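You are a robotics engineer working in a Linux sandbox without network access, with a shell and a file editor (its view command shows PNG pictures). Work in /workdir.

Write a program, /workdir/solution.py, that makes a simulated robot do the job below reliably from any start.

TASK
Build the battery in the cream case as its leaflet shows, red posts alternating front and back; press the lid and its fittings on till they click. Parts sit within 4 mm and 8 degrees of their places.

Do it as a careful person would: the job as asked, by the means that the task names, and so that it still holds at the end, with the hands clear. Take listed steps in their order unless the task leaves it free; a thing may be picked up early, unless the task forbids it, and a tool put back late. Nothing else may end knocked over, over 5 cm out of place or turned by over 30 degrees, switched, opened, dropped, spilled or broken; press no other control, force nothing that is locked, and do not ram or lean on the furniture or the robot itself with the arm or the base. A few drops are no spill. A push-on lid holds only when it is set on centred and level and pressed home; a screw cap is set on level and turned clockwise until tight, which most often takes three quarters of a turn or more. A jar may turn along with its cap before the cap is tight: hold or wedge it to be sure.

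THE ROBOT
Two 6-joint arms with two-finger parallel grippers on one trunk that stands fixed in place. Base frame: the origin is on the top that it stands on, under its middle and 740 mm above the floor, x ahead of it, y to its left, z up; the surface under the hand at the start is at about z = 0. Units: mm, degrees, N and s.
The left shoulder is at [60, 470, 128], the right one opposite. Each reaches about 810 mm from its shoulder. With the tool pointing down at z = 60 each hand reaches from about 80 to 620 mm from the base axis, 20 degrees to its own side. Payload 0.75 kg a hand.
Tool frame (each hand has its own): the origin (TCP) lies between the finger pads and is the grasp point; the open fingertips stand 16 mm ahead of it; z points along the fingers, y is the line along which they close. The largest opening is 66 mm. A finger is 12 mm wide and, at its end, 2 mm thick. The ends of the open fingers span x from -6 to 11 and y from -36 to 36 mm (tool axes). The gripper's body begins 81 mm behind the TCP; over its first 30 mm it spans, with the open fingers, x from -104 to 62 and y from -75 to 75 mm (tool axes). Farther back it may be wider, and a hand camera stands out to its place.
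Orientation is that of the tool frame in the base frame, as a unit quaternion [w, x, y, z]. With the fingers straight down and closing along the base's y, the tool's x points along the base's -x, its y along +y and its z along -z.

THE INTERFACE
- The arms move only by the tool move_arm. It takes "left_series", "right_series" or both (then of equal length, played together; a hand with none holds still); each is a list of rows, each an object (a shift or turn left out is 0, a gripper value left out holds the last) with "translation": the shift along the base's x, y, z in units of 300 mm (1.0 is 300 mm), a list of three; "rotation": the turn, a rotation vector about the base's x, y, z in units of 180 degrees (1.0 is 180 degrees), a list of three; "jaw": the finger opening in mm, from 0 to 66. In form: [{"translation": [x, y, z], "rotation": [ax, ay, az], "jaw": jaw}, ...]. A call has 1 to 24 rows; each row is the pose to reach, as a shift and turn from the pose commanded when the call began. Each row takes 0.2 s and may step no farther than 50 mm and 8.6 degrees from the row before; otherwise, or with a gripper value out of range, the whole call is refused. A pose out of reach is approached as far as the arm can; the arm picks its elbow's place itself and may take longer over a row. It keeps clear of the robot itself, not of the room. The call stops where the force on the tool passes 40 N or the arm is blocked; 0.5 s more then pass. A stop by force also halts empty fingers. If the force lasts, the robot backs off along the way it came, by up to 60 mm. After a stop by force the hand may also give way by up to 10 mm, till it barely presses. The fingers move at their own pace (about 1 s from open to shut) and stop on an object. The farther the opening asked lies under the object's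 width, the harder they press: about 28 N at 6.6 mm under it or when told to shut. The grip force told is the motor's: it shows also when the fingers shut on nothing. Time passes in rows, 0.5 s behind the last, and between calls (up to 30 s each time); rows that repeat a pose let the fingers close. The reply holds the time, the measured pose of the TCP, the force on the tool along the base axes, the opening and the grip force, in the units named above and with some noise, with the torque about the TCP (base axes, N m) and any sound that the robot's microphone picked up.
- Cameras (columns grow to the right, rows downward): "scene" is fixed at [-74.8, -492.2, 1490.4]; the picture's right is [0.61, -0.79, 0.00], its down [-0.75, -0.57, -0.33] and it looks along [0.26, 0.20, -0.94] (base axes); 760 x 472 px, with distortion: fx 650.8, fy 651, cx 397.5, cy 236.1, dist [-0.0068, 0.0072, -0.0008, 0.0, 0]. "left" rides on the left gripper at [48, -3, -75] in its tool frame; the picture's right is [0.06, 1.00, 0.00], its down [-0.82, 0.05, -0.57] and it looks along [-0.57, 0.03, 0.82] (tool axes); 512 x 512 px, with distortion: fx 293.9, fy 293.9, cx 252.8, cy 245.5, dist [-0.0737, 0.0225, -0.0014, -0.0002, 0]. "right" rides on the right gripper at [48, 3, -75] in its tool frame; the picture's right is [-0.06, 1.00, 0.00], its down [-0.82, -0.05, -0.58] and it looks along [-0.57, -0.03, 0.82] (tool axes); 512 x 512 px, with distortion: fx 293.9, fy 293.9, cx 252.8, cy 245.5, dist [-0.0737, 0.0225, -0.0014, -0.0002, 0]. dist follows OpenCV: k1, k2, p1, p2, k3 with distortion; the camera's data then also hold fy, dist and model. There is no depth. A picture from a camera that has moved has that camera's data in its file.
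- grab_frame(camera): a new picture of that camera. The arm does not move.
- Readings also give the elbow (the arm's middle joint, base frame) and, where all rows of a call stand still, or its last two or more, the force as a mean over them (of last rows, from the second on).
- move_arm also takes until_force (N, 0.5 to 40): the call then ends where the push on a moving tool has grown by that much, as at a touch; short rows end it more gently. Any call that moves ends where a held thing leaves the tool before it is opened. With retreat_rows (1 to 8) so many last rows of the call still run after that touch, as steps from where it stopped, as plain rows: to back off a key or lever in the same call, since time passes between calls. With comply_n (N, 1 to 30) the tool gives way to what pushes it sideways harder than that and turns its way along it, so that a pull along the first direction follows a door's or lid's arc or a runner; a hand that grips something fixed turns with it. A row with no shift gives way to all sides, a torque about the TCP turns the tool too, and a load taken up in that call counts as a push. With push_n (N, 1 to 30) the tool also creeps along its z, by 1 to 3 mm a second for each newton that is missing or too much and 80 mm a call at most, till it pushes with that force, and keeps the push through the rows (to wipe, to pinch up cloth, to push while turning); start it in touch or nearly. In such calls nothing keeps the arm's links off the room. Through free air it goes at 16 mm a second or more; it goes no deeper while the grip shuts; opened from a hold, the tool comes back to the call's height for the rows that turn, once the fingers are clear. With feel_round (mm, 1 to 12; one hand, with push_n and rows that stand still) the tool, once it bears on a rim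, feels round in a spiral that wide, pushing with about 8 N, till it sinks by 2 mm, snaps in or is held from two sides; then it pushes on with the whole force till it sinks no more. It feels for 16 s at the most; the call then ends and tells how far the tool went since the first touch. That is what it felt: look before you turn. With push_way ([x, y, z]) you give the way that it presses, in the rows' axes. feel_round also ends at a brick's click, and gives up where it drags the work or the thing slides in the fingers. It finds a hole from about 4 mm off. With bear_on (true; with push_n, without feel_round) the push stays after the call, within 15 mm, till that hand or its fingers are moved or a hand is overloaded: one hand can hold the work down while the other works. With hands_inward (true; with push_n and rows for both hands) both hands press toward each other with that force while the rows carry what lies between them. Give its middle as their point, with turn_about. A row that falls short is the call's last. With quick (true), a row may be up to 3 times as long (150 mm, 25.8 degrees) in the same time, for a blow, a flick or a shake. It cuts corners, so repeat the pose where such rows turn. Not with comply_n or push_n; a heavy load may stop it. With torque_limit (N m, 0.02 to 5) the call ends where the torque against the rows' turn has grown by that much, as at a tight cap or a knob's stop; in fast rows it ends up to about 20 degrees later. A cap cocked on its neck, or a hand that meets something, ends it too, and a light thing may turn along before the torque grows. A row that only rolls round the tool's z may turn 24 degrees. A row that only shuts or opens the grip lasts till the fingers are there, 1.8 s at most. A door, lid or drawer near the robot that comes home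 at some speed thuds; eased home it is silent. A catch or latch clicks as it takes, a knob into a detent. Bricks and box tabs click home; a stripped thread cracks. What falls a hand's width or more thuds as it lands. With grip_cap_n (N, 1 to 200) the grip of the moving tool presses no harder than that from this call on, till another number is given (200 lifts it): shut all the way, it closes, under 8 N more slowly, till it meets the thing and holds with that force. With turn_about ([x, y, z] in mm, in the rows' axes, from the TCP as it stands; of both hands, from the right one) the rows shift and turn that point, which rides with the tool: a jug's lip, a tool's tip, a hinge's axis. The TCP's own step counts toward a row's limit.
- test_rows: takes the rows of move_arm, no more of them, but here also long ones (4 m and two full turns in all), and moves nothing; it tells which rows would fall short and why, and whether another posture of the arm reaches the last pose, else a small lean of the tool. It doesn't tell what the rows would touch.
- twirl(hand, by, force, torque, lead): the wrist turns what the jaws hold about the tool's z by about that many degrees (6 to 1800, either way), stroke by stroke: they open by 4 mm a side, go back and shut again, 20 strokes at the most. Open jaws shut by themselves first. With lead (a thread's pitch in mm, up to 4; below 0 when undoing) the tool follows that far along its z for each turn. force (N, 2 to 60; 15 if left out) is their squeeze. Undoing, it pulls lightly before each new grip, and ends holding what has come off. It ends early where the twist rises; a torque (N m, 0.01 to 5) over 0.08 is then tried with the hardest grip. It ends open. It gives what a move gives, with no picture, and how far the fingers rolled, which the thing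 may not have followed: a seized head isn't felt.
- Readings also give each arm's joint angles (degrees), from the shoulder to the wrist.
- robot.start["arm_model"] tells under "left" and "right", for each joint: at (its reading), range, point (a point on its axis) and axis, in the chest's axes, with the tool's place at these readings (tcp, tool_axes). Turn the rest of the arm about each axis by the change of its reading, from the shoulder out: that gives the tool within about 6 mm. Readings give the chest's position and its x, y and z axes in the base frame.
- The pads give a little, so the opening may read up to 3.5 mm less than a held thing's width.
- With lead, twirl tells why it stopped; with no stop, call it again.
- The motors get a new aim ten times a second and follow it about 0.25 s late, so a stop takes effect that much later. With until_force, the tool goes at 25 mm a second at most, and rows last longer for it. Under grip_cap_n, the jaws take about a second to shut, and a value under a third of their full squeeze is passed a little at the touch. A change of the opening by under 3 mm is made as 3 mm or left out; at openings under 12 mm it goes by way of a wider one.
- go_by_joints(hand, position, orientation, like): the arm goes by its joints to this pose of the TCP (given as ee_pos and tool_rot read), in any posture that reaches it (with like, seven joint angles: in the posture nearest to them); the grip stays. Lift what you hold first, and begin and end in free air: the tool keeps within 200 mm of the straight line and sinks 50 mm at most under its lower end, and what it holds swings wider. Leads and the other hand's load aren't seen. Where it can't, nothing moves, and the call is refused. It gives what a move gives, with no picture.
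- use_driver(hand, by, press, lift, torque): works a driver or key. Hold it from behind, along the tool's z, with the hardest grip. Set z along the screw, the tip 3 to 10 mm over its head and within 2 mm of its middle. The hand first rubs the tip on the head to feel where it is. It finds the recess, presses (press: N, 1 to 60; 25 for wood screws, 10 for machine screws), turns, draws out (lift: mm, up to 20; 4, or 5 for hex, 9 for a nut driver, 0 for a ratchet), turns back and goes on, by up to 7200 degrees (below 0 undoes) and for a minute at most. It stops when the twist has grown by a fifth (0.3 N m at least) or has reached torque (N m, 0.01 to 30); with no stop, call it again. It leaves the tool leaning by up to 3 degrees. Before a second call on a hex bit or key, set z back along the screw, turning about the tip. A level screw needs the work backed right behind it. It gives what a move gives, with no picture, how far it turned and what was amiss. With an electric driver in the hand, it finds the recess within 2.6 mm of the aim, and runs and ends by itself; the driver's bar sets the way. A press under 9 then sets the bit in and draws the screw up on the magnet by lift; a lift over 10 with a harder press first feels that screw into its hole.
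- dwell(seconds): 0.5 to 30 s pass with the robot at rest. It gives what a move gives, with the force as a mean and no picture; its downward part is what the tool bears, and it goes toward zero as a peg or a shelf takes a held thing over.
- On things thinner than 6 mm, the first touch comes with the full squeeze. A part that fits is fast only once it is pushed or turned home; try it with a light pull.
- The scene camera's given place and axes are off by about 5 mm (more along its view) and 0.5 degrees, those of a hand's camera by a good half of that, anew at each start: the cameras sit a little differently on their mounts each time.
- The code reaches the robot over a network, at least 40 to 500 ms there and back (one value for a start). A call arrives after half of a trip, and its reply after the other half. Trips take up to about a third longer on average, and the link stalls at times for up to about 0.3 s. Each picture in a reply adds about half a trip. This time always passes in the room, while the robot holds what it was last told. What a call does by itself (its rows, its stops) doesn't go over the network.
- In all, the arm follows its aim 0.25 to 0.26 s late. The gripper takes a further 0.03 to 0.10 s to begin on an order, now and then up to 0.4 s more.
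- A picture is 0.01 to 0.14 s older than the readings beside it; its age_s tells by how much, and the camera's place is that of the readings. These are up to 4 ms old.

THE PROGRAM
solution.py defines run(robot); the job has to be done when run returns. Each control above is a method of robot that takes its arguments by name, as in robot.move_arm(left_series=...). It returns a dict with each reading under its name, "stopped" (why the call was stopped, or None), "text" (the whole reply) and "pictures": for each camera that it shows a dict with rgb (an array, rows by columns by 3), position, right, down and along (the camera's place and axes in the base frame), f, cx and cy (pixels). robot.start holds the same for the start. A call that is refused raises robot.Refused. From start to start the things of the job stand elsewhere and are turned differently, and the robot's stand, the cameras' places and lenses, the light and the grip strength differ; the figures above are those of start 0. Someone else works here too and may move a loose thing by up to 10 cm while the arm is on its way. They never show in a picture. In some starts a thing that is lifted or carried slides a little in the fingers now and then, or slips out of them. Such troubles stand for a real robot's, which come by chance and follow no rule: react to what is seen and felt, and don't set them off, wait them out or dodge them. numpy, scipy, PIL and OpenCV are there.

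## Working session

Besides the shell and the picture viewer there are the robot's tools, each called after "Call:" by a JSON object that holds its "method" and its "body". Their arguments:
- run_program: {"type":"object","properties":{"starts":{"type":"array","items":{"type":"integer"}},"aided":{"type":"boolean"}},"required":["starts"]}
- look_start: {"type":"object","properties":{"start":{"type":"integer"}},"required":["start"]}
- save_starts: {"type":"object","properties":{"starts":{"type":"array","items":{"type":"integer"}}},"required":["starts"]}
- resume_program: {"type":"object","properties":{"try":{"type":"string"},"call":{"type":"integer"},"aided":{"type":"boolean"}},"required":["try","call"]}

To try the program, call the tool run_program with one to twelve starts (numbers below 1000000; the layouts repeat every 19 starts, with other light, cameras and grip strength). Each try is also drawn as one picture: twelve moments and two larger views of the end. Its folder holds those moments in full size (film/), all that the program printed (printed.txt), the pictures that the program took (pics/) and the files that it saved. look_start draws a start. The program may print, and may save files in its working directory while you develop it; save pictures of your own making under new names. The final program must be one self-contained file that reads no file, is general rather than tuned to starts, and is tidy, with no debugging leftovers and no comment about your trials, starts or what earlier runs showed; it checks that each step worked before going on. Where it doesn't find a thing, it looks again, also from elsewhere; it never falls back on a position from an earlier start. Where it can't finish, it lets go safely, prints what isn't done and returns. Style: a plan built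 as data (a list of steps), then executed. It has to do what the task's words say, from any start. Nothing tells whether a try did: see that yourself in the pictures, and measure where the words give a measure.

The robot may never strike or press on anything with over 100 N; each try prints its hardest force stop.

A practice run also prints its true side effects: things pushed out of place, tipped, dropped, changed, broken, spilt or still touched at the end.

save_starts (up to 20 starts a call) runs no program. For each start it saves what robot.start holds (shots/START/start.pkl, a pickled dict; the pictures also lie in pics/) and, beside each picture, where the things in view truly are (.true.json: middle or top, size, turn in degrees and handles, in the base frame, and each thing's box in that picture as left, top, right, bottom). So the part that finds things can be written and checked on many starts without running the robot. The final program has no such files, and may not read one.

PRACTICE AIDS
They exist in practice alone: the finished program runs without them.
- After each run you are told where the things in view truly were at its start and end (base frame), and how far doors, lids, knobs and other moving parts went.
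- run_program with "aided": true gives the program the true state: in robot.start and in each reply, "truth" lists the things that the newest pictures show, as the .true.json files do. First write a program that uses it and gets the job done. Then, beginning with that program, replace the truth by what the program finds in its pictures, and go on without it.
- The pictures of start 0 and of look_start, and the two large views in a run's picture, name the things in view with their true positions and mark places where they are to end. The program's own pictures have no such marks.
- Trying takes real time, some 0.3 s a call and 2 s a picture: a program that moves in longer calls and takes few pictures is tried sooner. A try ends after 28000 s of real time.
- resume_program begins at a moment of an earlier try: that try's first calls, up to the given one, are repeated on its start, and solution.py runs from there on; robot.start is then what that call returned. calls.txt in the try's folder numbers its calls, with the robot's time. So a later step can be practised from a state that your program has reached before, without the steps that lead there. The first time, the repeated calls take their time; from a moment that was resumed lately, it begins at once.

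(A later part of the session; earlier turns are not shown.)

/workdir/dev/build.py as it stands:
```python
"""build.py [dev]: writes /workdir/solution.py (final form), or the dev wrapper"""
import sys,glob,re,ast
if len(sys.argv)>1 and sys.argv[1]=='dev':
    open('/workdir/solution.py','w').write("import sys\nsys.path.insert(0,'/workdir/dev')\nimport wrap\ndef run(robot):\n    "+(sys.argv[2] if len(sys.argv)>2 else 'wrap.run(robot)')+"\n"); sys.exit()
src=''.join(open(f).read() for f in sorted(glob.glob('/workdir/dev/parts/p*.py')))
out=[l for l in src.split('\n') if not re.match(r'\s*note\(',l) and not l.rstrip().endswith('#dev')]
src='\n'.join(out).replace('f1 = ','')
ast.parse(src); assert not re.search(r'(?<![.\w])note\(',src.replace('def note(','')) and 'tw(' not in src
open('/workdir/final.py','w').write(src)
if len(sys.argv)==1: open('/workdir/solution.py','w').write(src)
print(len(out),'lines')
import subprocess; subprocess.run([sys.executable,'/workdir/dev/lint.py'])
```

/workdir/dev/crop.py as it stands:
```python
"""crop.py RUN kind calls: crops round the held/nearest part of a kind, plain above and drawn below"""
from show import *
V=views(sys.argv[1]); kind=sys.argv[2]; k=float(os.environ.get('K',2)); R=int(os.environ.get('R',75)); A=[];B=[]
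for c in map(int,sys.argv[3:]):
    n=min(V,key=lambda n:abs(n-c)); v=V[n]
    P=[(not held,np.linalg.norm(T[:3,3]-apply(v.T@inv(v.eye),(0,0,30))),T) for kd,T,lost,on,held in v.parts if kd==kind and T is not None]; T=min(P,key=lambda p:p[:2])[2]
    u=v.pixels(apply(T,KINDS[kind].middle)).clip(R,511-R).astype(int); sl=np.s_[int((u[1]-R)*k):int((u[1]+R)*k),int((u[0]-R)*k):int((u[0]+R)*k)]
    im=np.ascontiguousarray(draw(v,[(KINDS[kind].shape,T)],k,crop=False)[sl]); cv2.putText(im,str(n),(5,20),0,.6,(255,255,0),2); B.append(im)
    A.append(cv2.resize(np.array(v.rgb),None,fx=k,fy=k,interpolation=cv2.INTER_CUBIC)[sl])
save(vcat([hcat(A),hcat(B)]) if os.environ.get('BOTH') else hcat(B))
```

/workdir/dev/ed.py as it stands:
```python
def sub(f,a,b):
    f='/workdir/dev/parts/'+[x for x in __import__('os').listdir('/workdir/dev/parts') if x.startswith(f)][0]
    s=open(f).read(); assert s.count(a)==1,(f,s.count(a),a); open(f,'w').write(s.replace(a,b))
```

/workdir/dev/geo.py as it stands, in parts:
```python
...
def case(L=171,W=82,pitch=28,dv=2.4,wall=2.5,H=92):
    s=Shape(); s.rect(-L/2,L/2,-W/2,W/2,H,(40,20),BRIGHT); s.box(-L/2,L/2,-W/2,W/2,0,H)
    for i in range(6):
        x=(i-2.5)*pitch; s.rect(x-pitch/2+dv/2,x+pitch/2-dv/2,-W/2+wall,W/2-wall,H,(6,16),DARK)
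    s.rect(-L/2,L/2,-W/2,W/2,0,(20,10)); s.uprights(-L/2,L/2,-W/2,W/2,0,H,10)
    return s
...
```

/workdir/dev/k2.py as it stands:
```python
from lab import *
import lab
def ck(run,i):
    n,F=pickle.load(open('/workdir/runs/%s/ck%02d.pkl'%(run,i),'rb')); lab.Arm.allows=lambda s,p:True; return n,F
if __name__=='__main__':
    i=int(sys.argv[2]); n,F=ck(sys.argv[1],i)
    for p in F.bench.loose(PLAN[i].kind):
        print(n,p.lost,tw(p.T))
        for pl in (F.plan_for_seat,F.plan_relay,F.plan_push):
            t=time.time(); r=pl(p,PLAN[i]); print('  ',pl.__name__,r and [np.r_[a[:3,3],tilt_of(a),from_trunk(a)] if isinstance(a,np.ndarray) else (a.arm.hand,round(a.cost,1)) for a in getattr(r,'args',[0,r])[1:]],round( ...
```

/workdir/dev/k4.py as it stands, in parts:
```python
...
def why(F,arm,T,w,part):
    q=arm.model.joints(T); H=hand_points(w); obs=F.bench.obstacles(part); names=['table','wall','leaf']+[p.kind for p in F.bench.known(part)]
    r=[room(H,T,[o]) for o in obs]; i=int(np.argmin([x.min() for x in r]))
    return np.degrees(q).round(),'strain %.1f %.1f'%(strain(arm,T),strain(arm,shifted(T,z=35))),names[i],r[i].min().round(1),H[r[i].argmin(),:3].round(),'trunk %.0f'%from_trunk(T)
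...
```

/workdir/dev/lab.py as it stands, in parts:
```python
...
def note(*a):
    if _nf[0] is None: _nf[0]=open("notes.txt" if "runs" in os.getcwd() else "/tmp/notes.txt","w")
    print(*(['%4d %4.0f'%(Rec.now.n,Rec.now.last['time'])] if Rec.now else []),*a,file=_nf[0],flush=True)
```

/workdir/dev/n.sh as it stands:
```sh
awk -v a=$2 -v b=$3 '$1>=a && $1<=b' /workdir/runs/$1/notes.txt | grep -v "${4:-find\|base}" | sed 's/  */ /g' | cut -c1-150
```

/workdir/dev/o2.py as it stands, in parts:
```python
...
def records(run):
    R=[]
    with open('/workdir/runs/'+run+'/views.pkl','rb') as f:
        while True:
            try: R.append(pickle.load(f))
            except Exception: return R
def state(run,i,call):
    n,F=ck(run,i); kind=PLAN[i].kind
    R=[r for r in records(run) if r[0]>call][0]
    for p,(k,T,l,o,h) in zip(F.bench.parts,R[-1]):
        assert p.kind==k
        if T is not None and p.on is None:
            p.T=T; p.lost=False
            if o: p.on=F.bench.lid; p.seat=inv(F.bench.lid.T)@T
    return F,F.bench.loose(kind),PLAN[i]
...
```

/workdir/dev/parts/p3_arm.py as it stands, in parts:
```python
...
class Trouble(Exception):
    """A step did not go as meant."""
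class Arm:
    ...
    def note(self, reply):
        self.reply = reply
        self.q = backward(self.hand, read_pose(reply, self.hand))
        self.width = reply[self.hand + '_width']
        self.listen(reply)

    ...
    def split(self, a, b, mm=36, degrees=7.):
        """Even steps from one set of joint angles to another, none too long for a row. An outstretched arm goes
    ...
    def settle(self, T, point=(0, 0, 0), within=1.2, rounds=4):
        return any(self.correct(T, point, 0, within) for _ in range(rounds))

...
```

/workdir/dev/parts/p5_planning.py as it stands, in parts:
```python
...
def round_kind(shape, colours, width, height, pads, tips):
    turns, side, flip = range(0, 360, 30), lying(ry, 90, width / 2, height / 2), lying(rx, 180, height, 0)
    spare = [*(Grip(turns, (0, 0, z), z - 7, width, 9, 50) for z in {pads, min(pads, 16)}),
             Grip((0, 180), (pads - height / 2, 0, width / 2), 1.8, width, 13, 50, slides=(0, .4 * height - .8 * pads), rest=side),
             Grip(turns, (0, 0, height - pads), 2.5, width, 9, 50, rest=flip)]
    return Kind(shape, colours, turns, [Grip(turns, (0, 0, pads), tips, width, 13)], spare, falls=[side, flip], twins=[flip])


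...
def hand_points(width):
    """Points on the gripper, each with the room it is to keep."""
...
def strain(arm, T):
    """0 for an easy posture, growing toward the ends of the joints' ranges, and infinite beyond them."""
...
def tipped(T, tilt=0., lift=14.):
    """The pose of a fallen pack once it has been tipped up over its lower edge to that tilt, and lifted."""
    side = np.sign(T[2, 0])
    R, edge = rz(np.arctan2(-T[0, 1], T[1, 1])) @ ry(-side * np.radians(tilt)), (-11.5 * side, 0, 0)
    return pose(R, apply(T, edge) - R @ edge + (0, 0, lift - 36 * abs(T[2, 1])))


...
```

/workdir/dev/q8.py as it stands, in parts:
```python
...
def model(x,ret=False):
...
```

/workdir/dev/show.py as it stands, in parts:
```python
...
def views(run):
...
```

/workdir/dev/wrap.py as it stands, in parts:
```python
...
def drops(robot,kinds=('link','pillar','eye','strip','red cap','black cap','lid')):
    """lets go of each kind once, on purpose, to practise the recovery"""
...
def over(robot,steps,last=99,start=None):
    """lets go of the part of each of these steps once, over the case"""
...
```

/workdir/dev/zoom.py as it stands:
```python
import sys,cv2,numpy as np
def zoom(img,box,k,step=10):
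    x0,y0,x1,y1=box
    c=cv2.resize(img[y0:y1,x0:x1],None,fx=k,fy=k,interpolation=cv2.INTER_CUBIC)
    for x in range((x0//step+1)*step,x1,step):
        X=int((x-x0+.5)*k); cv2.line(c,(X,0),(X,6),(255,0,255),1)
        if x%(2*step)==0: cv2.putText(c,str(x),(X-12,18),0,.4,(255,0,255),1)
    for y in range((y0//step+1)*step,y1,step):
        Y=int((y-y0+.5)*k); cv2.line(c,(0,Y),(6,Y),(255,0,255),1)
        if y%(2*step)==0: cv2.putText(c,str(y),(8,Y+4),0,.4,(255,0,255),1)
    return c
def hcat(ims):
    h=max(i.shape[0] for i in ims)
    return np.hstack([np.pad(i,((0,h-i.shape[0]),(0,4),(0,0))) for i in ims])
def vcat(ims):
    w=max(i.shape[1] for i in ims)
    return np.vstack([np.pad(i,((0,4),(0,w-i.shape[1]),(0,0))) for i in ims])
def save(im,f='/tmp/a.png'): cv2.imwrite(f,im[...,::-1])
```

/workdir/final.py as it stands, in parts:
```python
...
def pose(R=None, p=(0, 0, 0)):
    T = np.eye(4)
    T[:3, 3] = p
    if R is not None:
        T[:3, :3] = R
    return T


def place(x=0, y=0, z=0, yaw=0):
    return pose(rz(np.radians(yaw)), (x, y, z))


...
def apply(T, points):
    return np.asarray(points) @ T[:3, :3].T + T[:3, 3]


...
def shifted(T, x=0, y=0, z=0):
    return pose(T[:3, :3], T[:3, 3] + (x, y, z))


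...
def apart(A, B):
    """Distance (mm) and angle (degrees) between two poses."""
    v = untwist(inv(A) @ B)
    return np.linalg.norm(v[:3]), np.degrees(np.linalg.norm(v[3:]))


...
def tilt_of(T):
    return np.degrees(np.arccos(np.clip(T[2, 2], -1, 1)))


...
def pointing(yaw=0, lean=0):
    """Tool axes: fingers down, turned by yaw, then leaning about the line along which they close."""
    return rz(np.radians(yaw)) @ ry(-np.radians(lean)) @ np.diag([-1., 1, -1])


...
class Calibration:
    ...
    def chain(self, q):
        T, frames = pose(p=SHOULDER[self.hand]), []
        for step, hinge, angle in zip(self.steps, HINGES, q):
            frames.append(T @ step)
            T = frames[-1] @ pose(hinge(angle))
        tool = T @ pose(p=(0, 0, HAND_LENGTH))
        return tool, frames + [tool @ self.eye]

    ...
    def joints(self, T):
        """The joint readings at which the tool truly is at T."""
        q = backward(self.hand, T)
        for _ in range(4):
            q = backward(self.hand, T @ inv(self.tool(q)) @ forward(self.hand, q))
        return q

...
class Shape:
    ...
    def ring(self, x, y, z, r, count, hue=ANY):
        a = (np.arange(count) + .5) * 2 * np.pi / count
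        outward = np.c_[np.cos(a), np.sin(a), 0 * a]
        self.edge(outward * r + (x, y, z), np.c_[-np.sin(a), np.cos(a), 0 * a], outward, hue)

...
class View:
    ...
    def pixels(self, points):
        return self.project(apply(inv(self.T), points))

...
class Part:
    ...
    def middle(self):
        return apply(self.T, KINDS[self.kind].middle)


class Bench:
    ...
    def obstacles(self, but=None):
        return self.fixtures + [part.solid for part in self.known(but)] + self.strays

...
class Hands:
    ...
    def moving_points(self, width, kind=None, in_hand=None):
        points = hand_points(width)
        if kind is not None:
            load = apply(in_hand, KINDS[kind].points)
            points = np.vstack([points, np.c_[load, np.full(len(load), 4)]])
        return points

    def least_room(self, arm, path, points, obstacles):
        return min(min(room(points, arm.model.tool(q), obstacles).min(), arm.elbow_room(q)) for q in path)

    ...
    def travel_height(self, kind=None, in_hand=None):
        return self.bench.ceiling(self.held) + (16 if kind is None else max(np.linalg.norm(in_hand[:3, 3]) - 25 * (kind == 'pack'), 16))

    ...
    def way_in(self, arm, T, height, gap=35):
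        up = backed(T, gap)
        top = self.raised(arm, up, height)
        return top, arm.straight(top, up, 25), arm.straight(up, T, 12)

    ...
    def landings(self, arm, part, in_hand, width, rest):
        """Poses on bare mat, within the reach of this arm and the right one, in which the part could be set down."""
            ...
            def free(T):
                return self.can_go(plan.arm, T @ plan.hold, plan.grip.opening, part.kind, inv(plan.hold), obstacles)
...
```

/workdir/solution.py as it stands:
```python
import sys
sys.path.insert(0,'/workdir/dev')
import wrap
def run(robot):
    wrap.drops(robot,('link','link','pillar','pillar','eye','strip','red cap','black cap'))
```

```bash
cd /workdir/dev; python3 - <<'E'
from ed import sub
sub('p5',"def round_kind(shape, colours, width, height, pads, tips):","def round_kind(shape, colours, width, height, pads, tips, slide=-7):")
sub('p5',"slides=(0, .4 * height - .8 * pads), rest=side)","slides=(0, slide), rest=side)")
sub('p5',"('green',), 16.6, 20, 13, 9)","('green',), 16.6, 20, 13, 9, -2.4)")
sub('p7',"        self.held_score = 0.\n","        self.held_score, self.patience = 0., 0\n")
sub('p7',"""through the others, and for a step to its seat.\"\"\"""","""through the others, and for a step to its seat. Each grip that is followed up costs patience.\"\"\"""")
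sub('p7',"""            if free(tipped(origin) if plan.rights else origin):
""","""            if self.patience > 0 and free(tipped(origin) if plan.rights else origin):
                self.patience -= 1
""")
sub('p7',"""    def reach(self, part, plan):""","""    def plan_remedy(self, parts, step):
        \"\"\"The simplest move after which one of these parts is easier to take.\"\"\"
        for planner, part in itertools.product((self.plan_relay, self.plan_turning, self.plan_tow, self.plan_push, self.plan_clearing), parts):
            self.patience = 30
            if remedy := planner(part, step):
                return remedy
        return None

    def reach(self, part, plan):""")
sub('p9',"""            planners = self.plan_relay, self.plan_turning, self.plan_tow, self.plan_push, self.plan_clearing
            remedy = next(filter(None, (planner(part, step) for planner in planners for part in parts)), None)
""","""            remedy = self.plan_remedy(parts, step)
""")
E
sed -i 's/R=\[r for r in records(run) if r\[0\]>call\]\[0\]/R=records(run); R=([r for r in R if r[0]>call]+R[-1:])[0]/' o2.py
cat > o3.py <<'E'
from o2 import *
for c in [('046_start107',17,1461),('046_start116',17,1172),('046_start117',17,1754),('046_start119',17,1347),('046_start113',18,1751),('046_start111',17,1314),('046_start112',17,1579),('043_start62',17,1050)]:
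    F,P,step=state(*c)
    for p in P:
        print(c,p.kind,p.middle.round(),'tilt',tilt_of(p.T).round(),'axis',p.T[:3,2].round(1),'case frame',apply(inv(F.bench.case.T),p.middle).round(),end=' ')
        t=time.time(); r=F.plan_remedy([p],step); print(r and (r.func.__name__,tw(r.args[-1]).round()),round(time.time()-t))
E
python3 o3.py; ./n.sh 046_start111 1945 2010 | cut -c1-120 | grep -v find;  K=2 R=55 python3 crop.py 046_start111 "black cap" 1955 1962 1972 1976 1980 1986 2090
```

```text
('046_start107', 17, 1461) red cap [ 126. -320.   12.] tilt 179.0 axis [-0.  0. -1.] case frame [ 225. -149.   11.] ('relay', array([ 414., -402.,   12.,  -91.,   52.,   91.])) 8
('046_start116', 17, 1172) red cap [145. -94.  12.] tilt 180.0 axis [ 0. -0. -1.] case frame [ 84. 104.  11.] ('relay', array([ 350., -290.,   12.,   24.,   88.,  -24.])) 10
('046_start117', 17, 1754) red cap [ 171. -127.   12.] tilt 180.0 axis [-0.  0. -1.] case frame [  35. -106.   11.] ('relay', array([  20., -152.,   12., -127.,    0.,  127.])) 12
('046_start119', 17, 1347) red cap [ 313. -231.   12.] tilt 179.0 axis [-0. -0. -1.] case frame [-106.   62.   12.] ('relay', array([ 398., -286.,   12.,   91.,   52.,  -91.])) 9
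('046_start113', 18, 1751) black cap [ 325. -484.   11.] tilt 0.0 axis [-0.  0.  1.] case frame [401.  56.  11.] ('relay', array([ 376., -392.,    0.,    0.,    0.,    0.])) 5
('046_start111', 17, 1314) red cap [ 170. -410.   12.] tilt 90.0 axis [-0.1  1.  -0. ] case frame [ 257. -108.   12.] ('relay', array([ 424., -392.,    0.,   -0.,   -0.,  -90.])) 6
('046_start112', 17, 1579) red cap [ 325. -566.   11.] tilt 0.0 axis [-0.  0.  1.] case frame [335.  35.  11.] ('relay', array([ 440., -520.,    0.,    0.,    0.,    0.])) 5
('043_start62', 17, 1050) red cap [ 183. -222.   11.] tilt 179.0 axis [ 0.  0. -1.] case frame [23. 74. 11.] ('relay', array([ 414., -382.,   12.,   91.,   52.,  -91.])) 9
1952 1894 relay black cap [ 485.93 -583.45 12.24 -19.51 89.93 18.89] right 24 130 [ 445.75 -561.96 12. -90.73 52.38 90.7
1958 1917 otherwise black cap 0.79 72 0.62 120 91
1958 1917 confirm black cap 0.79 72 0.79 72 [-0.54 0.72 -0.54 -0.46 2.34 0. ]
1967 1924 otherwise black cap 0.55 70 0.47 104 94
1967 1924 confirm black cap 0.55 70 0.53 70 [-0.33 0.3 -1.93 0.17 0.75 0. ]
1970 1928 held 0.69 -> 0.72 [-0.13 -0.08 0.05 0.04 -0.01 0.07]
1970 1928 landing False [ 445.75 -561.96 12. -90.73 52.38 90.73]
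1972 1932 landing False [ 445.75 -561.96 12. -90.73 52.38 90.73]
1979 1940 direct [ 446.52 -560.68 12.68 -90.73 52.27 90.28] 4.1 140
1984 1942 otherwise black cap 0.78 72 0.67 120 91
1984 1942 confirm black cap 0.78 72 0.78 72 [ 0.12 -0.26 5.36 0.39 -0.95 -0. ]
1992 1948 otherwise black cap 0.87 50 0.43 94 94
1992 1948 confirm black cap 0.87 50 0.87 50 [-0.5 0.09 0.06 -0.12 0.59 -0. ]
1995 1952 held 0.94 -> 0.94 [-0.02 0.03 -0.13 -0.02 0. -0.02]
2000 1962 held 0.28 -> 0.38 [-3.61 -0.15 4.14 0. -0. 0. ]
2000 1962 see 0.38 [-0.57 0.38 3.19 0.32 -0.04 -0.15]
2002 1965 see 0.42 [-0.98 -0.23 5.8 0.94 -0.22 -0.09]
2004 1968 see 0.40 [-0.78 0.07 5.92 1.12 -0.23 -0.19]
2006 1971 see 0.42 [-0.21 0.16 5.86 1.23 -0.21 -0.29]
2007 1972 sunk 5.9 [0.2, -0.3, 1.9]
2009 1973 lowered 0.56 [ 4.74 2.99 11.75 0.28 -1.75 0.85] [-4.8, -1.8, 25.1] None
```

View /tmp/a.png

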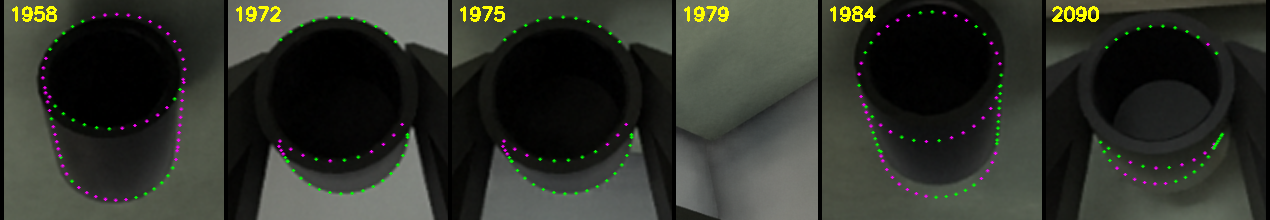

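```bash
cd /workdir/dev; cat > o7.py <<'E'
from show import *
import glob
kind=sys.argv[1]; ims=[]
for d in sorted(glob.glob('/workdir/runs/046*')):
    rows=[]
    for l in open(d+'/notes.txt'):
        if 'otherwise '+kind in l:
            w=l.split(); n=int(w[0]); s,c,s2,c2,t=map(float,w[-5:]); m=((s2-.35)*c2-(s-.35)*c)/max(c2,1)
            if float(sys.argv[2])<m<float(sys.argv[3]) and s2>.45: rows.append((n,s,c,s2,c2,t,m))
    if not rows: continue
    V=views(d.split('/')[-1])
    for n,s,c,s2,c2,t,m in rows[:int(sys.argv[4])]:
        v=V[min(V,key=lambda k:abs(k-n))]
        T=min([T for kd,T,lost,on,held in v.parts if kd==kind and T is not None and not on],key=lambda T:np.linalg.norm(T[:3,3]-apply(v.T@inv(v.eye),(0,0,30))))
        u=v.pixels(apply(T,KINDS[kind].middle)); R=int(min(65,294*24/np.linalg.norm(v.T[:3,3]-T[:3,3]))); u=u.clip(R,511-R).astype(int)
        im=cv2.resize(np.array(v.rgb)[u[1]-R:u[1]+R,u[0]-R:u[0]+R],(160,160)); im=np.ascontiguousarray(np.uint8(255*(im/255.)**.7))
        cv2.putText(im,'%s %d t%d>%d'%(d[-3:],n,tilt_of(T),t),(2,12),0,.45,(255,255,0),1)
        cv2.putText(im,'%.2f>%.2f m%.2f'%(s,s2,m),(2,152),0,.45,(0,255,255),1); ims.append((m,im))
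print(len(ims)); ims=[i for m,i in sorted(ims,key=lambda x:x[0])][:45]
save(vcat([hcat(ims[i:i+9]) for i in range(0,len(ims),9)]))
E
python3 o7.py "black cap" -.08 .2 30; cp /tmp/a.png /tmp/b.png; python3 o7.py "red cap" -.08 .2 10; cp /tmp/a.png /tmp/c.png;  python3 o7.py "eye" -.05 .2 8; python3 -c "
from lab import *
save(vcat([cv2.imread('/tmp/%s.png'%k)[...,::-1] for k in 'bca']))"
```

```text
11
13
13
```

View /tmp/a.png

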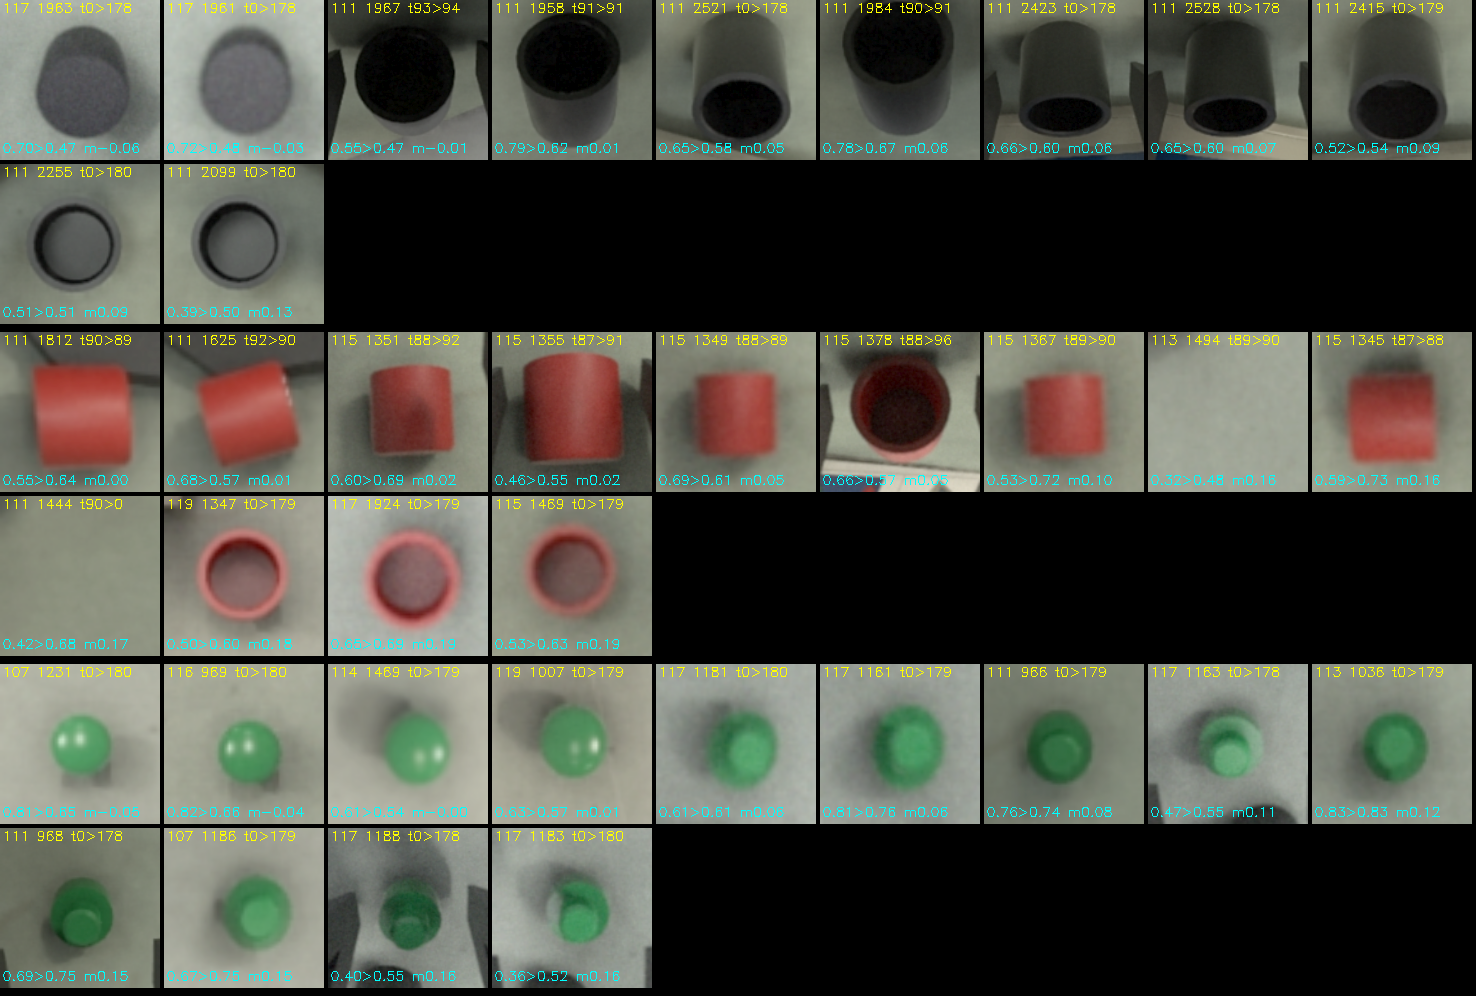

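```bash
cd /workdir/dev; python3 o7.py "pillar" 0.0 .2 8; grep -ah "otherwise \(pillar\|eye\|red cap\|black cap\)" ../runs/04[0125]*/notes.txt | awk '{s=$(NF-4);c=$(NF-3);s2=$(NF-2);c2=$(NF-1); m=((s2-.35)*c2-(s-.35)*c)/(c2+.01); n++; if (m>0.02) print $0, m} END {print n}'
```

```text
4
 718  968   otherwise pillar 0.41 76 0.46 86 90 0.0569701
 720  970   otherwise pillar 0.36 150 0.4 176 91 0.0414749
46
```

View /tmp/a.png

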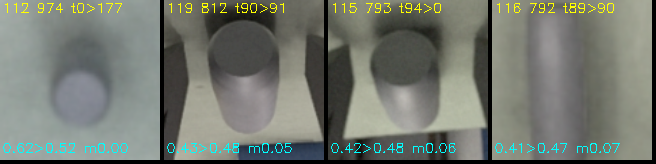

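```bash
cd /workdir/dev; python3 - <<'E'
from ed import sub
sub('p6','''        if kind.small and (fit.score < .5 or len(part.tried) > 1):
            poses = [place(*apply(fit.T, kind.middle)[:2], 0, yaw) @ rest for rest in [UPRIGHT] + kind.falls
                     for yaw in range(0, 360, 360 if kind.round and abs(rest[2, 2]) > .9 else 30)]
            other = max((self.fit(part, T, views, 4, -1) for T in poses if T[:3, 2] @ fit.T[:3, 2] < .5), key=lambda other: other.evidence)
            note('  otherwise', part.kind, round(fit.score, 2), fit.count, round(other.score, 2), other.count, round(tilt_of(other.T)))
            if other.score > .55 and other.evidence > fit.evidence + .12 * other.count:
                self.put(part, other.T)
                raise Trouble('the %s has fallen over' % part.kind)
''','''        if kind.small and (fit.score < .5 or len(part.tried) > 1):
            self.check_rest(part, fit, views)
''')
sub('p6','''    def confirm(self, part, views, mm):''','''    def check_rest(self, part, fit, views):
        """Checks that a small part does not rest otherwise than is thought. End for end, a round one shows
        little more than one further ring."""
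        kind = KINDS[part.kind]
        poses = [place(*apply(fit.T, kind.middle)[:2], 0, yaw) @ rest for rest in [UPRIGHT] + kind.falls
                 for yaw in range(0, 360, 360 if kind.round and abs(rest[2, 2]) > .9 else 30)]
        trials = [(T, .55, .12) for T in poses if T[:3, 2] @ fit.T[:3, 2] < .5] + [(fit.T @ twin, .5, .04) for twin in kind.twins if kind.round]
        fits = [(self.fit(part, T, views, 4, -1), least, margin) for T, least, margin in trials]
        better = [other for other, least, margin in fits if other.score > least and other.evidence > fit.evidence + margin * other.count]
        other = max((item[0] for item in fits), key=lambda other: other.evidence) #dev
        note('  otherwise', part.kind, round(fit.score, 2), fit.count, round(other.score, 2), other.count, round(tilt_of(other.T)))
        if better:
            self.put(part, max(better, key=lambda other: other.evidence).T)
            raise Trouble('the %s has fallen over' % part.kind)

    def confirm(self, part, views, mm):''')
E
./n.sh 046_start107 745 822 | grep -v "find\|otherwise" | cut -c1-150 | head -30; ./n.sh 046_start112 1020 1210 | grep -v "find" | cut -c1-130 | head -42; ./n.sh 046_start115 1250 1256 | cut -c1-200
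```

```text
 745 1023 relay link [347.86 36.44 8.64 89.91 -0.14 -0.2 ] left 10 90 [170.5 76.33 8.5 87.75 -23.51 -23.51]
 749 1039 TROUBLE link from cell 4 to 5 the link has fallen over
 750 1039 relay link [345.32 24.53 8.52 0.84 127.26 126.56] left 46 130 [136. 40. 0. 0. 0. -30.]
 753 1046 confirm link 0.67 100 0.67 100 [ 1.22 0. 0.26 0.27 0.57 -0.01]
 755 1048 confirm link 0.65 208 0.55 108 [-0.29 -0.12 4.89 0.31 -0.68 0.02]
 759 1054 TROUBLE link from cell 4 to 5 something is in the way of the fingers
 761 1056 relay link [344.41 29.69 8.36 0.98 127.85 125.87] left 46 130 [136. 40. 0. 0. 0. -30.]
 764 1058 confirm link 0.58 101 0.58 101 [-2.42 -0.07 -3.84 0.01 3.07 -0.05]
 766 1061 confirm link 0.54 209 0.49 108 [ 1.16 -0.01 -0.81 0.48 -2.25 0.02]
 770 1067 TROUBLE link from cell 4 to 5 something is in the way of the fingers
 773 1070 relay link [345.64 24.96 8.44 0.03 128.78 125.71] left 46 130 [136. 40. 0. 0. 0. -30.]
 776 1073 confirm link 0.69 101 0.69 101 [-0.91 -0.07 -3.23 0.28 0.58 -0.01]
 778 1075 confirm link 0.55 209 0.43 108 [ 0.42 -0.01 0.19 0.3 0.08 0.01]
 780 1079 TROUBLE link from cell 4 to 5 something is in the way of the fingers
 782 1081 relay link [ 346.13 21.91 8.54 0.69 -129.13 -124.78] left 46 130 [136. 40. 0. 0. 0. -30.]
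 785 1084 confirm link 0.7 101 0.7 101 [ 1.82 -0.12 -3.52 0.26 0.79 -0.03]
 787 1086 confirm link 0.51 215 0.35 114 [-0.24 -0.04 -2.17 0.46 -0.04 -0. ]
 790 1091 TROUBLE link from cell 4 to 5 something is in the way of the fingers
 793 1094 relay link [ 344.64 16.2 8.66 1.54 -129.54 -123.61] left 46 130 [136. 40. 0. 0. 0. -30.]
 796 1096 confirm link 0.67 100 0.67 100 [ 0.92 -0.03 -1.08 0.21 0.21 -0.01]
 798 1099 confirm link 0.52 212 0.41 111 [-0.04 -0.12 -2.07 0.17 0.64 -0.01]
 800 1103 TROUBLE link from cell 4 to 5 something is in the way of the fingers
 803 1106 relay link [ 343.84 13.02 8.73 2.47 -129.5 -122.77] left 46 130 [136. 40. 0. 0. 0. -30.]
 806 1108 confirm link 0.7 100 0.7 100 [-0.27 -0.07 -1.71 0.31 -0.64 0.04]
 808 1111 confirm link 0.51 214 0.35 114 [-2.38 -0.06 -2.19 0.15 0.21 0.01]
 812 1116 TROUBLE link from cell 4 to 5 something is in the way of the fingers
 814 1119 relay link [ 346.62 9.2 8.82 1.97 -130.21 -122.45] left 46 140 [136. 40. 0. 0. 0. -30.]
 820 1129 confirm link 0.31 118 0.3 118 [-0.24 0.2 0.45 0.04 0.95 -0.07]
 820 1129 TROUBLE link from cell 4 to 5 the link is not where it was
1023 1356 otherwise pillar 0.47 74 0.42 92 90
1023 1356 confirm pillar 0.47 74 0.48 74 [ 0.08 -0.03 0.27 1.32 -0.27 -0. ]
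1023 1356 relay pillar [ 434.45 -341.96 7.66 91.69 51.33 -91.8 ] right 15 130 [ 424. -376. 0. 0. 0. 90.]
1028 1369 otherwise pillar 0.5 83 0.32 76 0
1028 1369 confirm pillar 0.5 83 0.51 83 [-0.21 0.21 -0.53 -0.92 0.4 0. ]
1031 1371 otherwise pillar 0.52 82 0.36 84 88
1031 1371 confirm pillar 0.52 82 0.51 82 [-1.25 -0.18 1.92 -0.31 3.66 -0. ]
1034 1375 held 0.41 -> 0.50 [-0.22 0.3 -0.06 0.17 0.29 0.26]
1034 1375 landing True [ 392. -360. 6.15 41.8 41.85 -82.54]
1036 1379 landing False [ 392. -360. 6.15 41.8 41.85 -82.54]
1043 1387 otherwise pillar 0.41 82 0.45 91 90
1043 1387 confirm pillar 0.41 82 0.39 82 [ 2.83 6.96 3.95 2.71 0.41 -0. ]
1043 1387 direct [ 399.68 -365.47 6.68 44.51 40.15 -83.47] 0.3 180
1048 1392 otherwise pillar 0.24 45 0.18 62 90
1048 1392 confirm pillar 0.24 45 0.2 46 [-1.35 6.73 -1.84 2.97 0.76 -0.02]
1048 1392 TROUBLE pillar on cell 6 the pillar is not where it was
1067 1410 relay pillar [ 391.62 -361.93 7.9 70.61 69.13 -69.85] right 15 130 [ 440. -456. 0. 0. 0. 90.]
1072 1445 otherwise pillar 0.61 82 0.33 89 86
1072 1445 confirm pillar 0.61 82 0.61 82 [-0.2 -0.22 -0.47 -0.25 0.25 -0. ]
1075 1448 otherwise pillar 0.48 82 0.35 84 88
1075 1448 confirm pillar 0.48 82 0.46 82 [-0.98 0.2 1.71 -0. 2.91 -0. ]
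1078 1452 held 0.37 -> 0.55 [ 0.4 0.05 -0.16 -0.19 0.1 -0.23]
1078 1452 landing True [ 392. -360. 6.08 41.19 41.17 -82.75]
1080 1455 landing False [ 392. -360. 6.08 41.19 41.17 -82.75]
1087 1463 otherwise pillar 0.34 83 0.3 63 90
1087 1463 confirm pillar 0.34 83 0.35 84 [ 2.39 5.14 2.97 -0.16 -0.34 0. ]
1087 1463 TROUBLE pillar on cell 6 the pillar is not where it was
1105 1478 relay pillar [ 403.57 -359.11 7.72 69.04 69.85 -68.62] right 15 130 [ 440. -456. 0. 0. 0. 90.]
1110 1512 otherwise pillar 0.54 81 0.33 92 178
1110 1512 confirm pillar 0.54 81 0.56 81 [-0.2 1.14 -0.54 0.72 0.27 -0. ]
1116 1517 otherwise pillar 0.44 82 0.39 84 87
1116 1517 confirm pillar 0.44 82 0.47 82 [-1.28 0.05 1.62 -0.05 3.58 -0. ]
1119 1521 held 0.40 -> 0.52 [ 0.26 -0.34 -0.02 -0.52 0.25 -0.75]
1119 1521 landing True [ 392. -360. 6.11 40.66 42.07 -82.23]
1121 1524 landing False [ 392. -360. 6.11 40.66 42.07 -82.23]
1128 1533 otherwise pillar 0.39 84 0.36 90 89
1128 1533 confirm pillar 0.39 84 0.4 84 [-0.33 0.6 -0.56 -0.05 -0.3 -0. ]
1128 1533 direct [ 392.73 -361.55 5.78 40.13 41.95 -82.43] 0.3 170
1133 1537 otherwise pillar 0.29 42 0.43 89 90
1133 1537 confirm pillar 0.29 42 0.3 41 [-0.82 -0. -0.61 -0.21 1. -0. ]
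1133 1537 TROUBLE pillar on cell 6 the pillar is not where it was
1152 1555 relay pillar [ 392.72 -360.55 7.92 68.31 70.65 -67.57] right 15 130 [ 440. -488. 0. 0. 0. -60.]
1252 1742 otherwise strip 0.53 95 0.22 62 180
1252 1742 confirm strip 0.53 95 0.54 95 [ 0.73 0.05 -0.69 -1.14 0.05 -0.38]
1255 1747 held 0.39 -> 0.56 [-0.69 -0.2 -0.04 -0.09 -0.57 -0.03]
1255 1747 landing False [ 392. -360. 0. 0. 0. 120.]
1255 1747 travel -5.86937847403874 width: 17.1
1255 1747 TROUBLE vent strip at the - end no free way for the right arm
1256 1747 landing True [ 40. -120. 0. 0. 0. 150.]
```

```bash
cd /workdir/dev; cat > o3.py <<'E'
from o2 import *
run='046_start112'; F,P,step=state(run,12,1079); R=[r for r in records(run) if r[0]>1079][0]
p=P[0]; arm=F.bench.right; tool=R[2]@inv(R[3]); ih=inv(tool)@p.T; print(tw(ih),tilt_of(ih),inv(ih)[:3,3],apply(inv(ih),TIPS),R[4])
F.held=p
L=place(440,-456,0,90); T=shifted(L@inv(ih),z=5); print(why(F,arm,T,28,p)); obs=F.bench.obstacles(p)
top,up,lo=F.way_in(arm,T,F.travel_height('pillar',ih)); print(top[:3,3],strain(arm,top),np.degrees(arm.model.joints(top)),F.least_room(arm,lo,hand_points(28),obs),F.least_room(arm,up,F.moving_points(28,'pillar',ih),obs))
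Ls=F.landings(arm,p,shifted(ih,z=3),30,UPRIGHT); print(len(Ls))
for c,L in Ls[:20]:
    T=shifted(L@inv(ih),z=5); top,up,lo=F.way_in(arm,T,F.travel_height('pillar',ih)); print(round(c,1),L[:2,3],strain(arm,top),np.degrees(arm.model.joints(top)).round(),F.least_room(arm,lo,hand_points(28),obs),F.least_room(arm,up,F.moving_points(28,'pillar',ih),obs))
E
python3 o3.py; ./n.sh 046_start112 1152 1260 | grep "landing\|relay\|TROUBLE\|direct" | cut -c1-130
```

```text
[ -18.68    0.23   30.24 -161.21    0.37  -80.04] 127.19077524377047 [-12.8    0.23  33.16] [ 1.58  0.18 25.64] 14.3
(array([-23.,  28., 105.,  49.,  78.,  45.]), 'strain 0.0 0.0', 'table', np.float64(-1.9), array([-112.,   25.,  -93.]), 'trunk 205')
[ 439.83 -468.8   200.55] 0.0 [-22.72  12.94  93.7   47.72  96.02  64.96] -1.882682381199821 10.637609318620548
0
1152 1555 relay pillar [ 392.72 -360.55 7.92 68.31 70.65 -67.57] right 15 130 [ 440. -488. 0. 0. 0. -60.]
1165 1598 landing True [ 392. -360. 6.13 41.26 41.92 -82.89]
1167 1601 landing False [ 392. -360. 6.13 41.26 41.92 -82.89]
1174 1609 direct [ 397.69 -365.48 6.73 42.83 41.35 -83.52] 0.5 170
1188 1625 TROUBLE pillar on cell 6 the fingers shut to 0 mm on the pillar
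1209 1642 relay pillar [ 386.47 -363.5 7.93 67.01 71.57 -66.16] right 15 130 [ 440. -456. 0. 0. 0. 90.]
1224 1687 landing False [ 440. -456. 0. 0. 0. 90.]
1227 1694 landing False [ 440. -456. 0. 0. 0. 90.]
1234 1702 direct [ 441.36 -455.47 3.35 0.48 -0.4 89.63] 0.0 180
```

```bash
cd /workdir/dev; python3 - <<'E'
from ed import sub
sub('p7','''        """The wanted landing or, where the hand has no room there as the part is now held, another; at the worst,
        one where the part is let go as it hangs."""
        arm, part, kind, width = self.plan.arm, self.held, KINDS[self.held.kind], self.plan.grip.opening
        hanging = pose(pointing() @ self.in_hand[:3, :3])
        rests = kind.falls[0] if wanted and tilt_of(wanted[0]) > 45 else UPRIGHT, shifted(hanging, z=-apply(hanging, kind.points)[:, 2].min())
''','''        """The wanted landing or, where the hand has no room there as the part is now held, one a little askew or
        elsewhere; at the worst, one where the part is let go as it hangs."""
        arm, part, kind, width = self.plan.arm, self.held, KINDS[self.held.kind], self.plan.grip.opening
        hanging, slip = pose(pointing() @ self.in_hand[:3, :3]), self.plan.hold @ self.in_hand
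        askew = [shifted(T @ slip, z=kind.lowest(T) - kind.lowest(T @ slip)) for T in wanted if apart(slip, UPRIGHT)[1] < 7]
        rests = kind.falls[0] if wanted and tilt_of(wanted[0]) > 45 else UPRIGHT, shifted(hanging, z=-kind.lowest(hanging))
''')
sub('p7',"itertools.chain(wanted, others)","itertools.chain(wanted, askew, others)")
sub('p5','''        self.round, self.small = len(turns) > 2, self.span < 50
''','''        self.round, self.small = len(turns) > 2, self.span < 50

    def lowest(self, T):
        return apply(T, self.points)[:, 2].min()
''')
sub('p6',"z=-min(apply(part.T, KINDS[part.kind].points)[:, 2].min() + .3, 0))","z=-min(KINDS[part.kind].lowest(part.T) + .3, 0))")
sub('p7',"cost += sum(np.allclose(hold, tried) for tried in part.tried) / 2","cost += sum(np.allclose(hold, tried) for tried in part.tried) ** 2 / 2")
sub('p7',"part.tried += [plan.hold] * 9","part.tried += [plan.hold] * 3")
sub('p7','''> 12):
                raise Trouble('something is in the way of the fingers')
        arm.settle(part.T @ plan.first, PADS)''','''> 12):
                part.tried.append(plan.hold)
                raise Trouble('something is in the way of the fingers')
        arm.settle(part.T @ plan.first, PADS)''')
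E
./n.sh 046_start119 1539 1740 | grep -v "find" | cut -c1-130 | head; ./n.sh 046_start111 1315 1322 | cut -c1-150;  ./n.sh 046_start113 1464 1556 | grep -v "find\|otherw" | cut -c1-170; python3 m4.py 046 | grep -a "stop" | grep -av "held thing" | cut -c1-170 | head -20
```

```text
1539 1884 DROP black cap 114
1542 1888 TROUBLE black cap the black cap slipped out of the fingers
1732 2116 TROUBLE black cap no black cap is to be found
1315 1485 push red cap [ 170.94 -421.86 12.04 -71.99 67.69 71.82] [ 180.31 -437.64 18.98] [ 176.29 -372.76 18.98] 158.00000000000003
1317 1501 confirm red cap 0.51 108 0.51 108 [-0.21 0.16 -0.02 -0.77 1.07 -0. ]
1321 1507 TROUBLE red cap something is in the way of the fingers
1464 1845 push red cap [ 110.47 -363.81 11.47 25.24 86.79 -25.57] [ 102.39 -345.2 17.86] [ 199.41 -406.93 17.86] 145.0
1467 1862 confirm red cap 0.68 115 0.68 115 [-0.01 -0.1 0.69 1.07 0.08 0. ]
1478 1878 TROUBLE red cap the red cap has fallen over
1481 1878 push red cap [ 181.61 -420.72 11.99 83.33 58.94 -83.37] [ 178.35 -464.3 17.83] [ 200.01 -403.01 17.83] 142.30155366912356
1483 1884 confirm red cap 0.68 73 0.68 72 [ 0.01 0.09 -0.06 0.13 -0.04 -0. ]
1492 1897 anchor jump [ 0.61 0.35 -2.65 0.02 0.12 -0.07] 1896.9
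1494 1898 confirm red cap 0.32 112 0.32 111 [ -0.06 -22.3 32.51 -3.88 0.4 0. ]
1494 1898 TROUBLE red cap the red cap is not where it was
1507 1908 push red cap [ 152.78 -394.79 12.3 46.2 83.05 -44.75] [ 153.67 -374.65 17.86] [ 214.37 -472.33 17.86] 145.0
1509 1917 confirm red cap 0.63 115 0.62 115 [ 0.3 -0.78 -0.02 -0.77 -1.45 0. ]
1523 1936 confirm red cap 0.74 111 0.74 111 [-0.05 -3.09 6.89 39.71 0.15 -0.01]
1525 1936 push red cap [ 204.81 -485.67 12.01 74.7 66.25 -74.42] [ 202. -540.52 17.86] [ 216.18 -426.4 17.86] 150.0
1527 1944 confirm red cap 0.83 71 0.83 71 [-0.06 0.4 -0.62 1.79 0.35 0. ]
1540 1961 confirm red cap 0.04 67 0.03 71 [-0. -0.01 -0.13 -0.96 0.02 0. ]
1540 1961 TROUBLE red cap the red cap is not where it was
1556 1976 TROUBLE red cap no red cap can be gripped where it lies
   stop 1231 in row 3 (right hand): the force on the tool passed its limit at 40 [247, -102, 161] [62, 10, 0, 89, 2, 79, -56]
   stop 1381 in row 2 (right hand): the force on the tool passed its limit at 40 [246, -103, 142] [61, 12, 0, 91, 4, 77, -58]
   stop 1431 in row 2 (right hand): the force on the tool passed its limit at 41 [248, -104, 142] [61, 11, 0, 92, 4, 76, -58]
   stop 1450 in row 2 (right hand): the force on the tool passed its limit at 40 [249, -102, 161] [62, 11, 0, 89, 2, 79, -26]
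   stop 1562 in row 2 (right hand): the force on the tool passed its limit at 40 [247, -105, 161] [62, 10, 0, 90, 2, 79, -26]
```

```bash
cd /workdir/dev; cat >> wrap.py <<'E'
def both(robot,steps,kinds):
    global run
    real=run; run=lambda robot:None
    over(robot,steps); run=real; drops(robot,kinds)
E
python3 build.py keep; python3 build.py dev "wrap.both(robot,(8,12),('eye','red cap','black cap'))"; du -sh ../runs; ls ../runs | cut -c1-3 | uniq | tr '\n' ' '; for d in ../runs/0[0-3]*_start*; do rm -rf $d/pics $d/rgb*.bin; done; du -sh ../runs
```

```text
unused local plan_tow step
2366 lines
32G	../runs
002 003 004 005 006 007 008 009 010 011 012 013 014 015 016 017 018 019 020 021 022 023 024 025 026 027 028 029 030 031 032 033 034 035 036 037 038 039 040 041 042 043 044 045 046 31G	../runs
```

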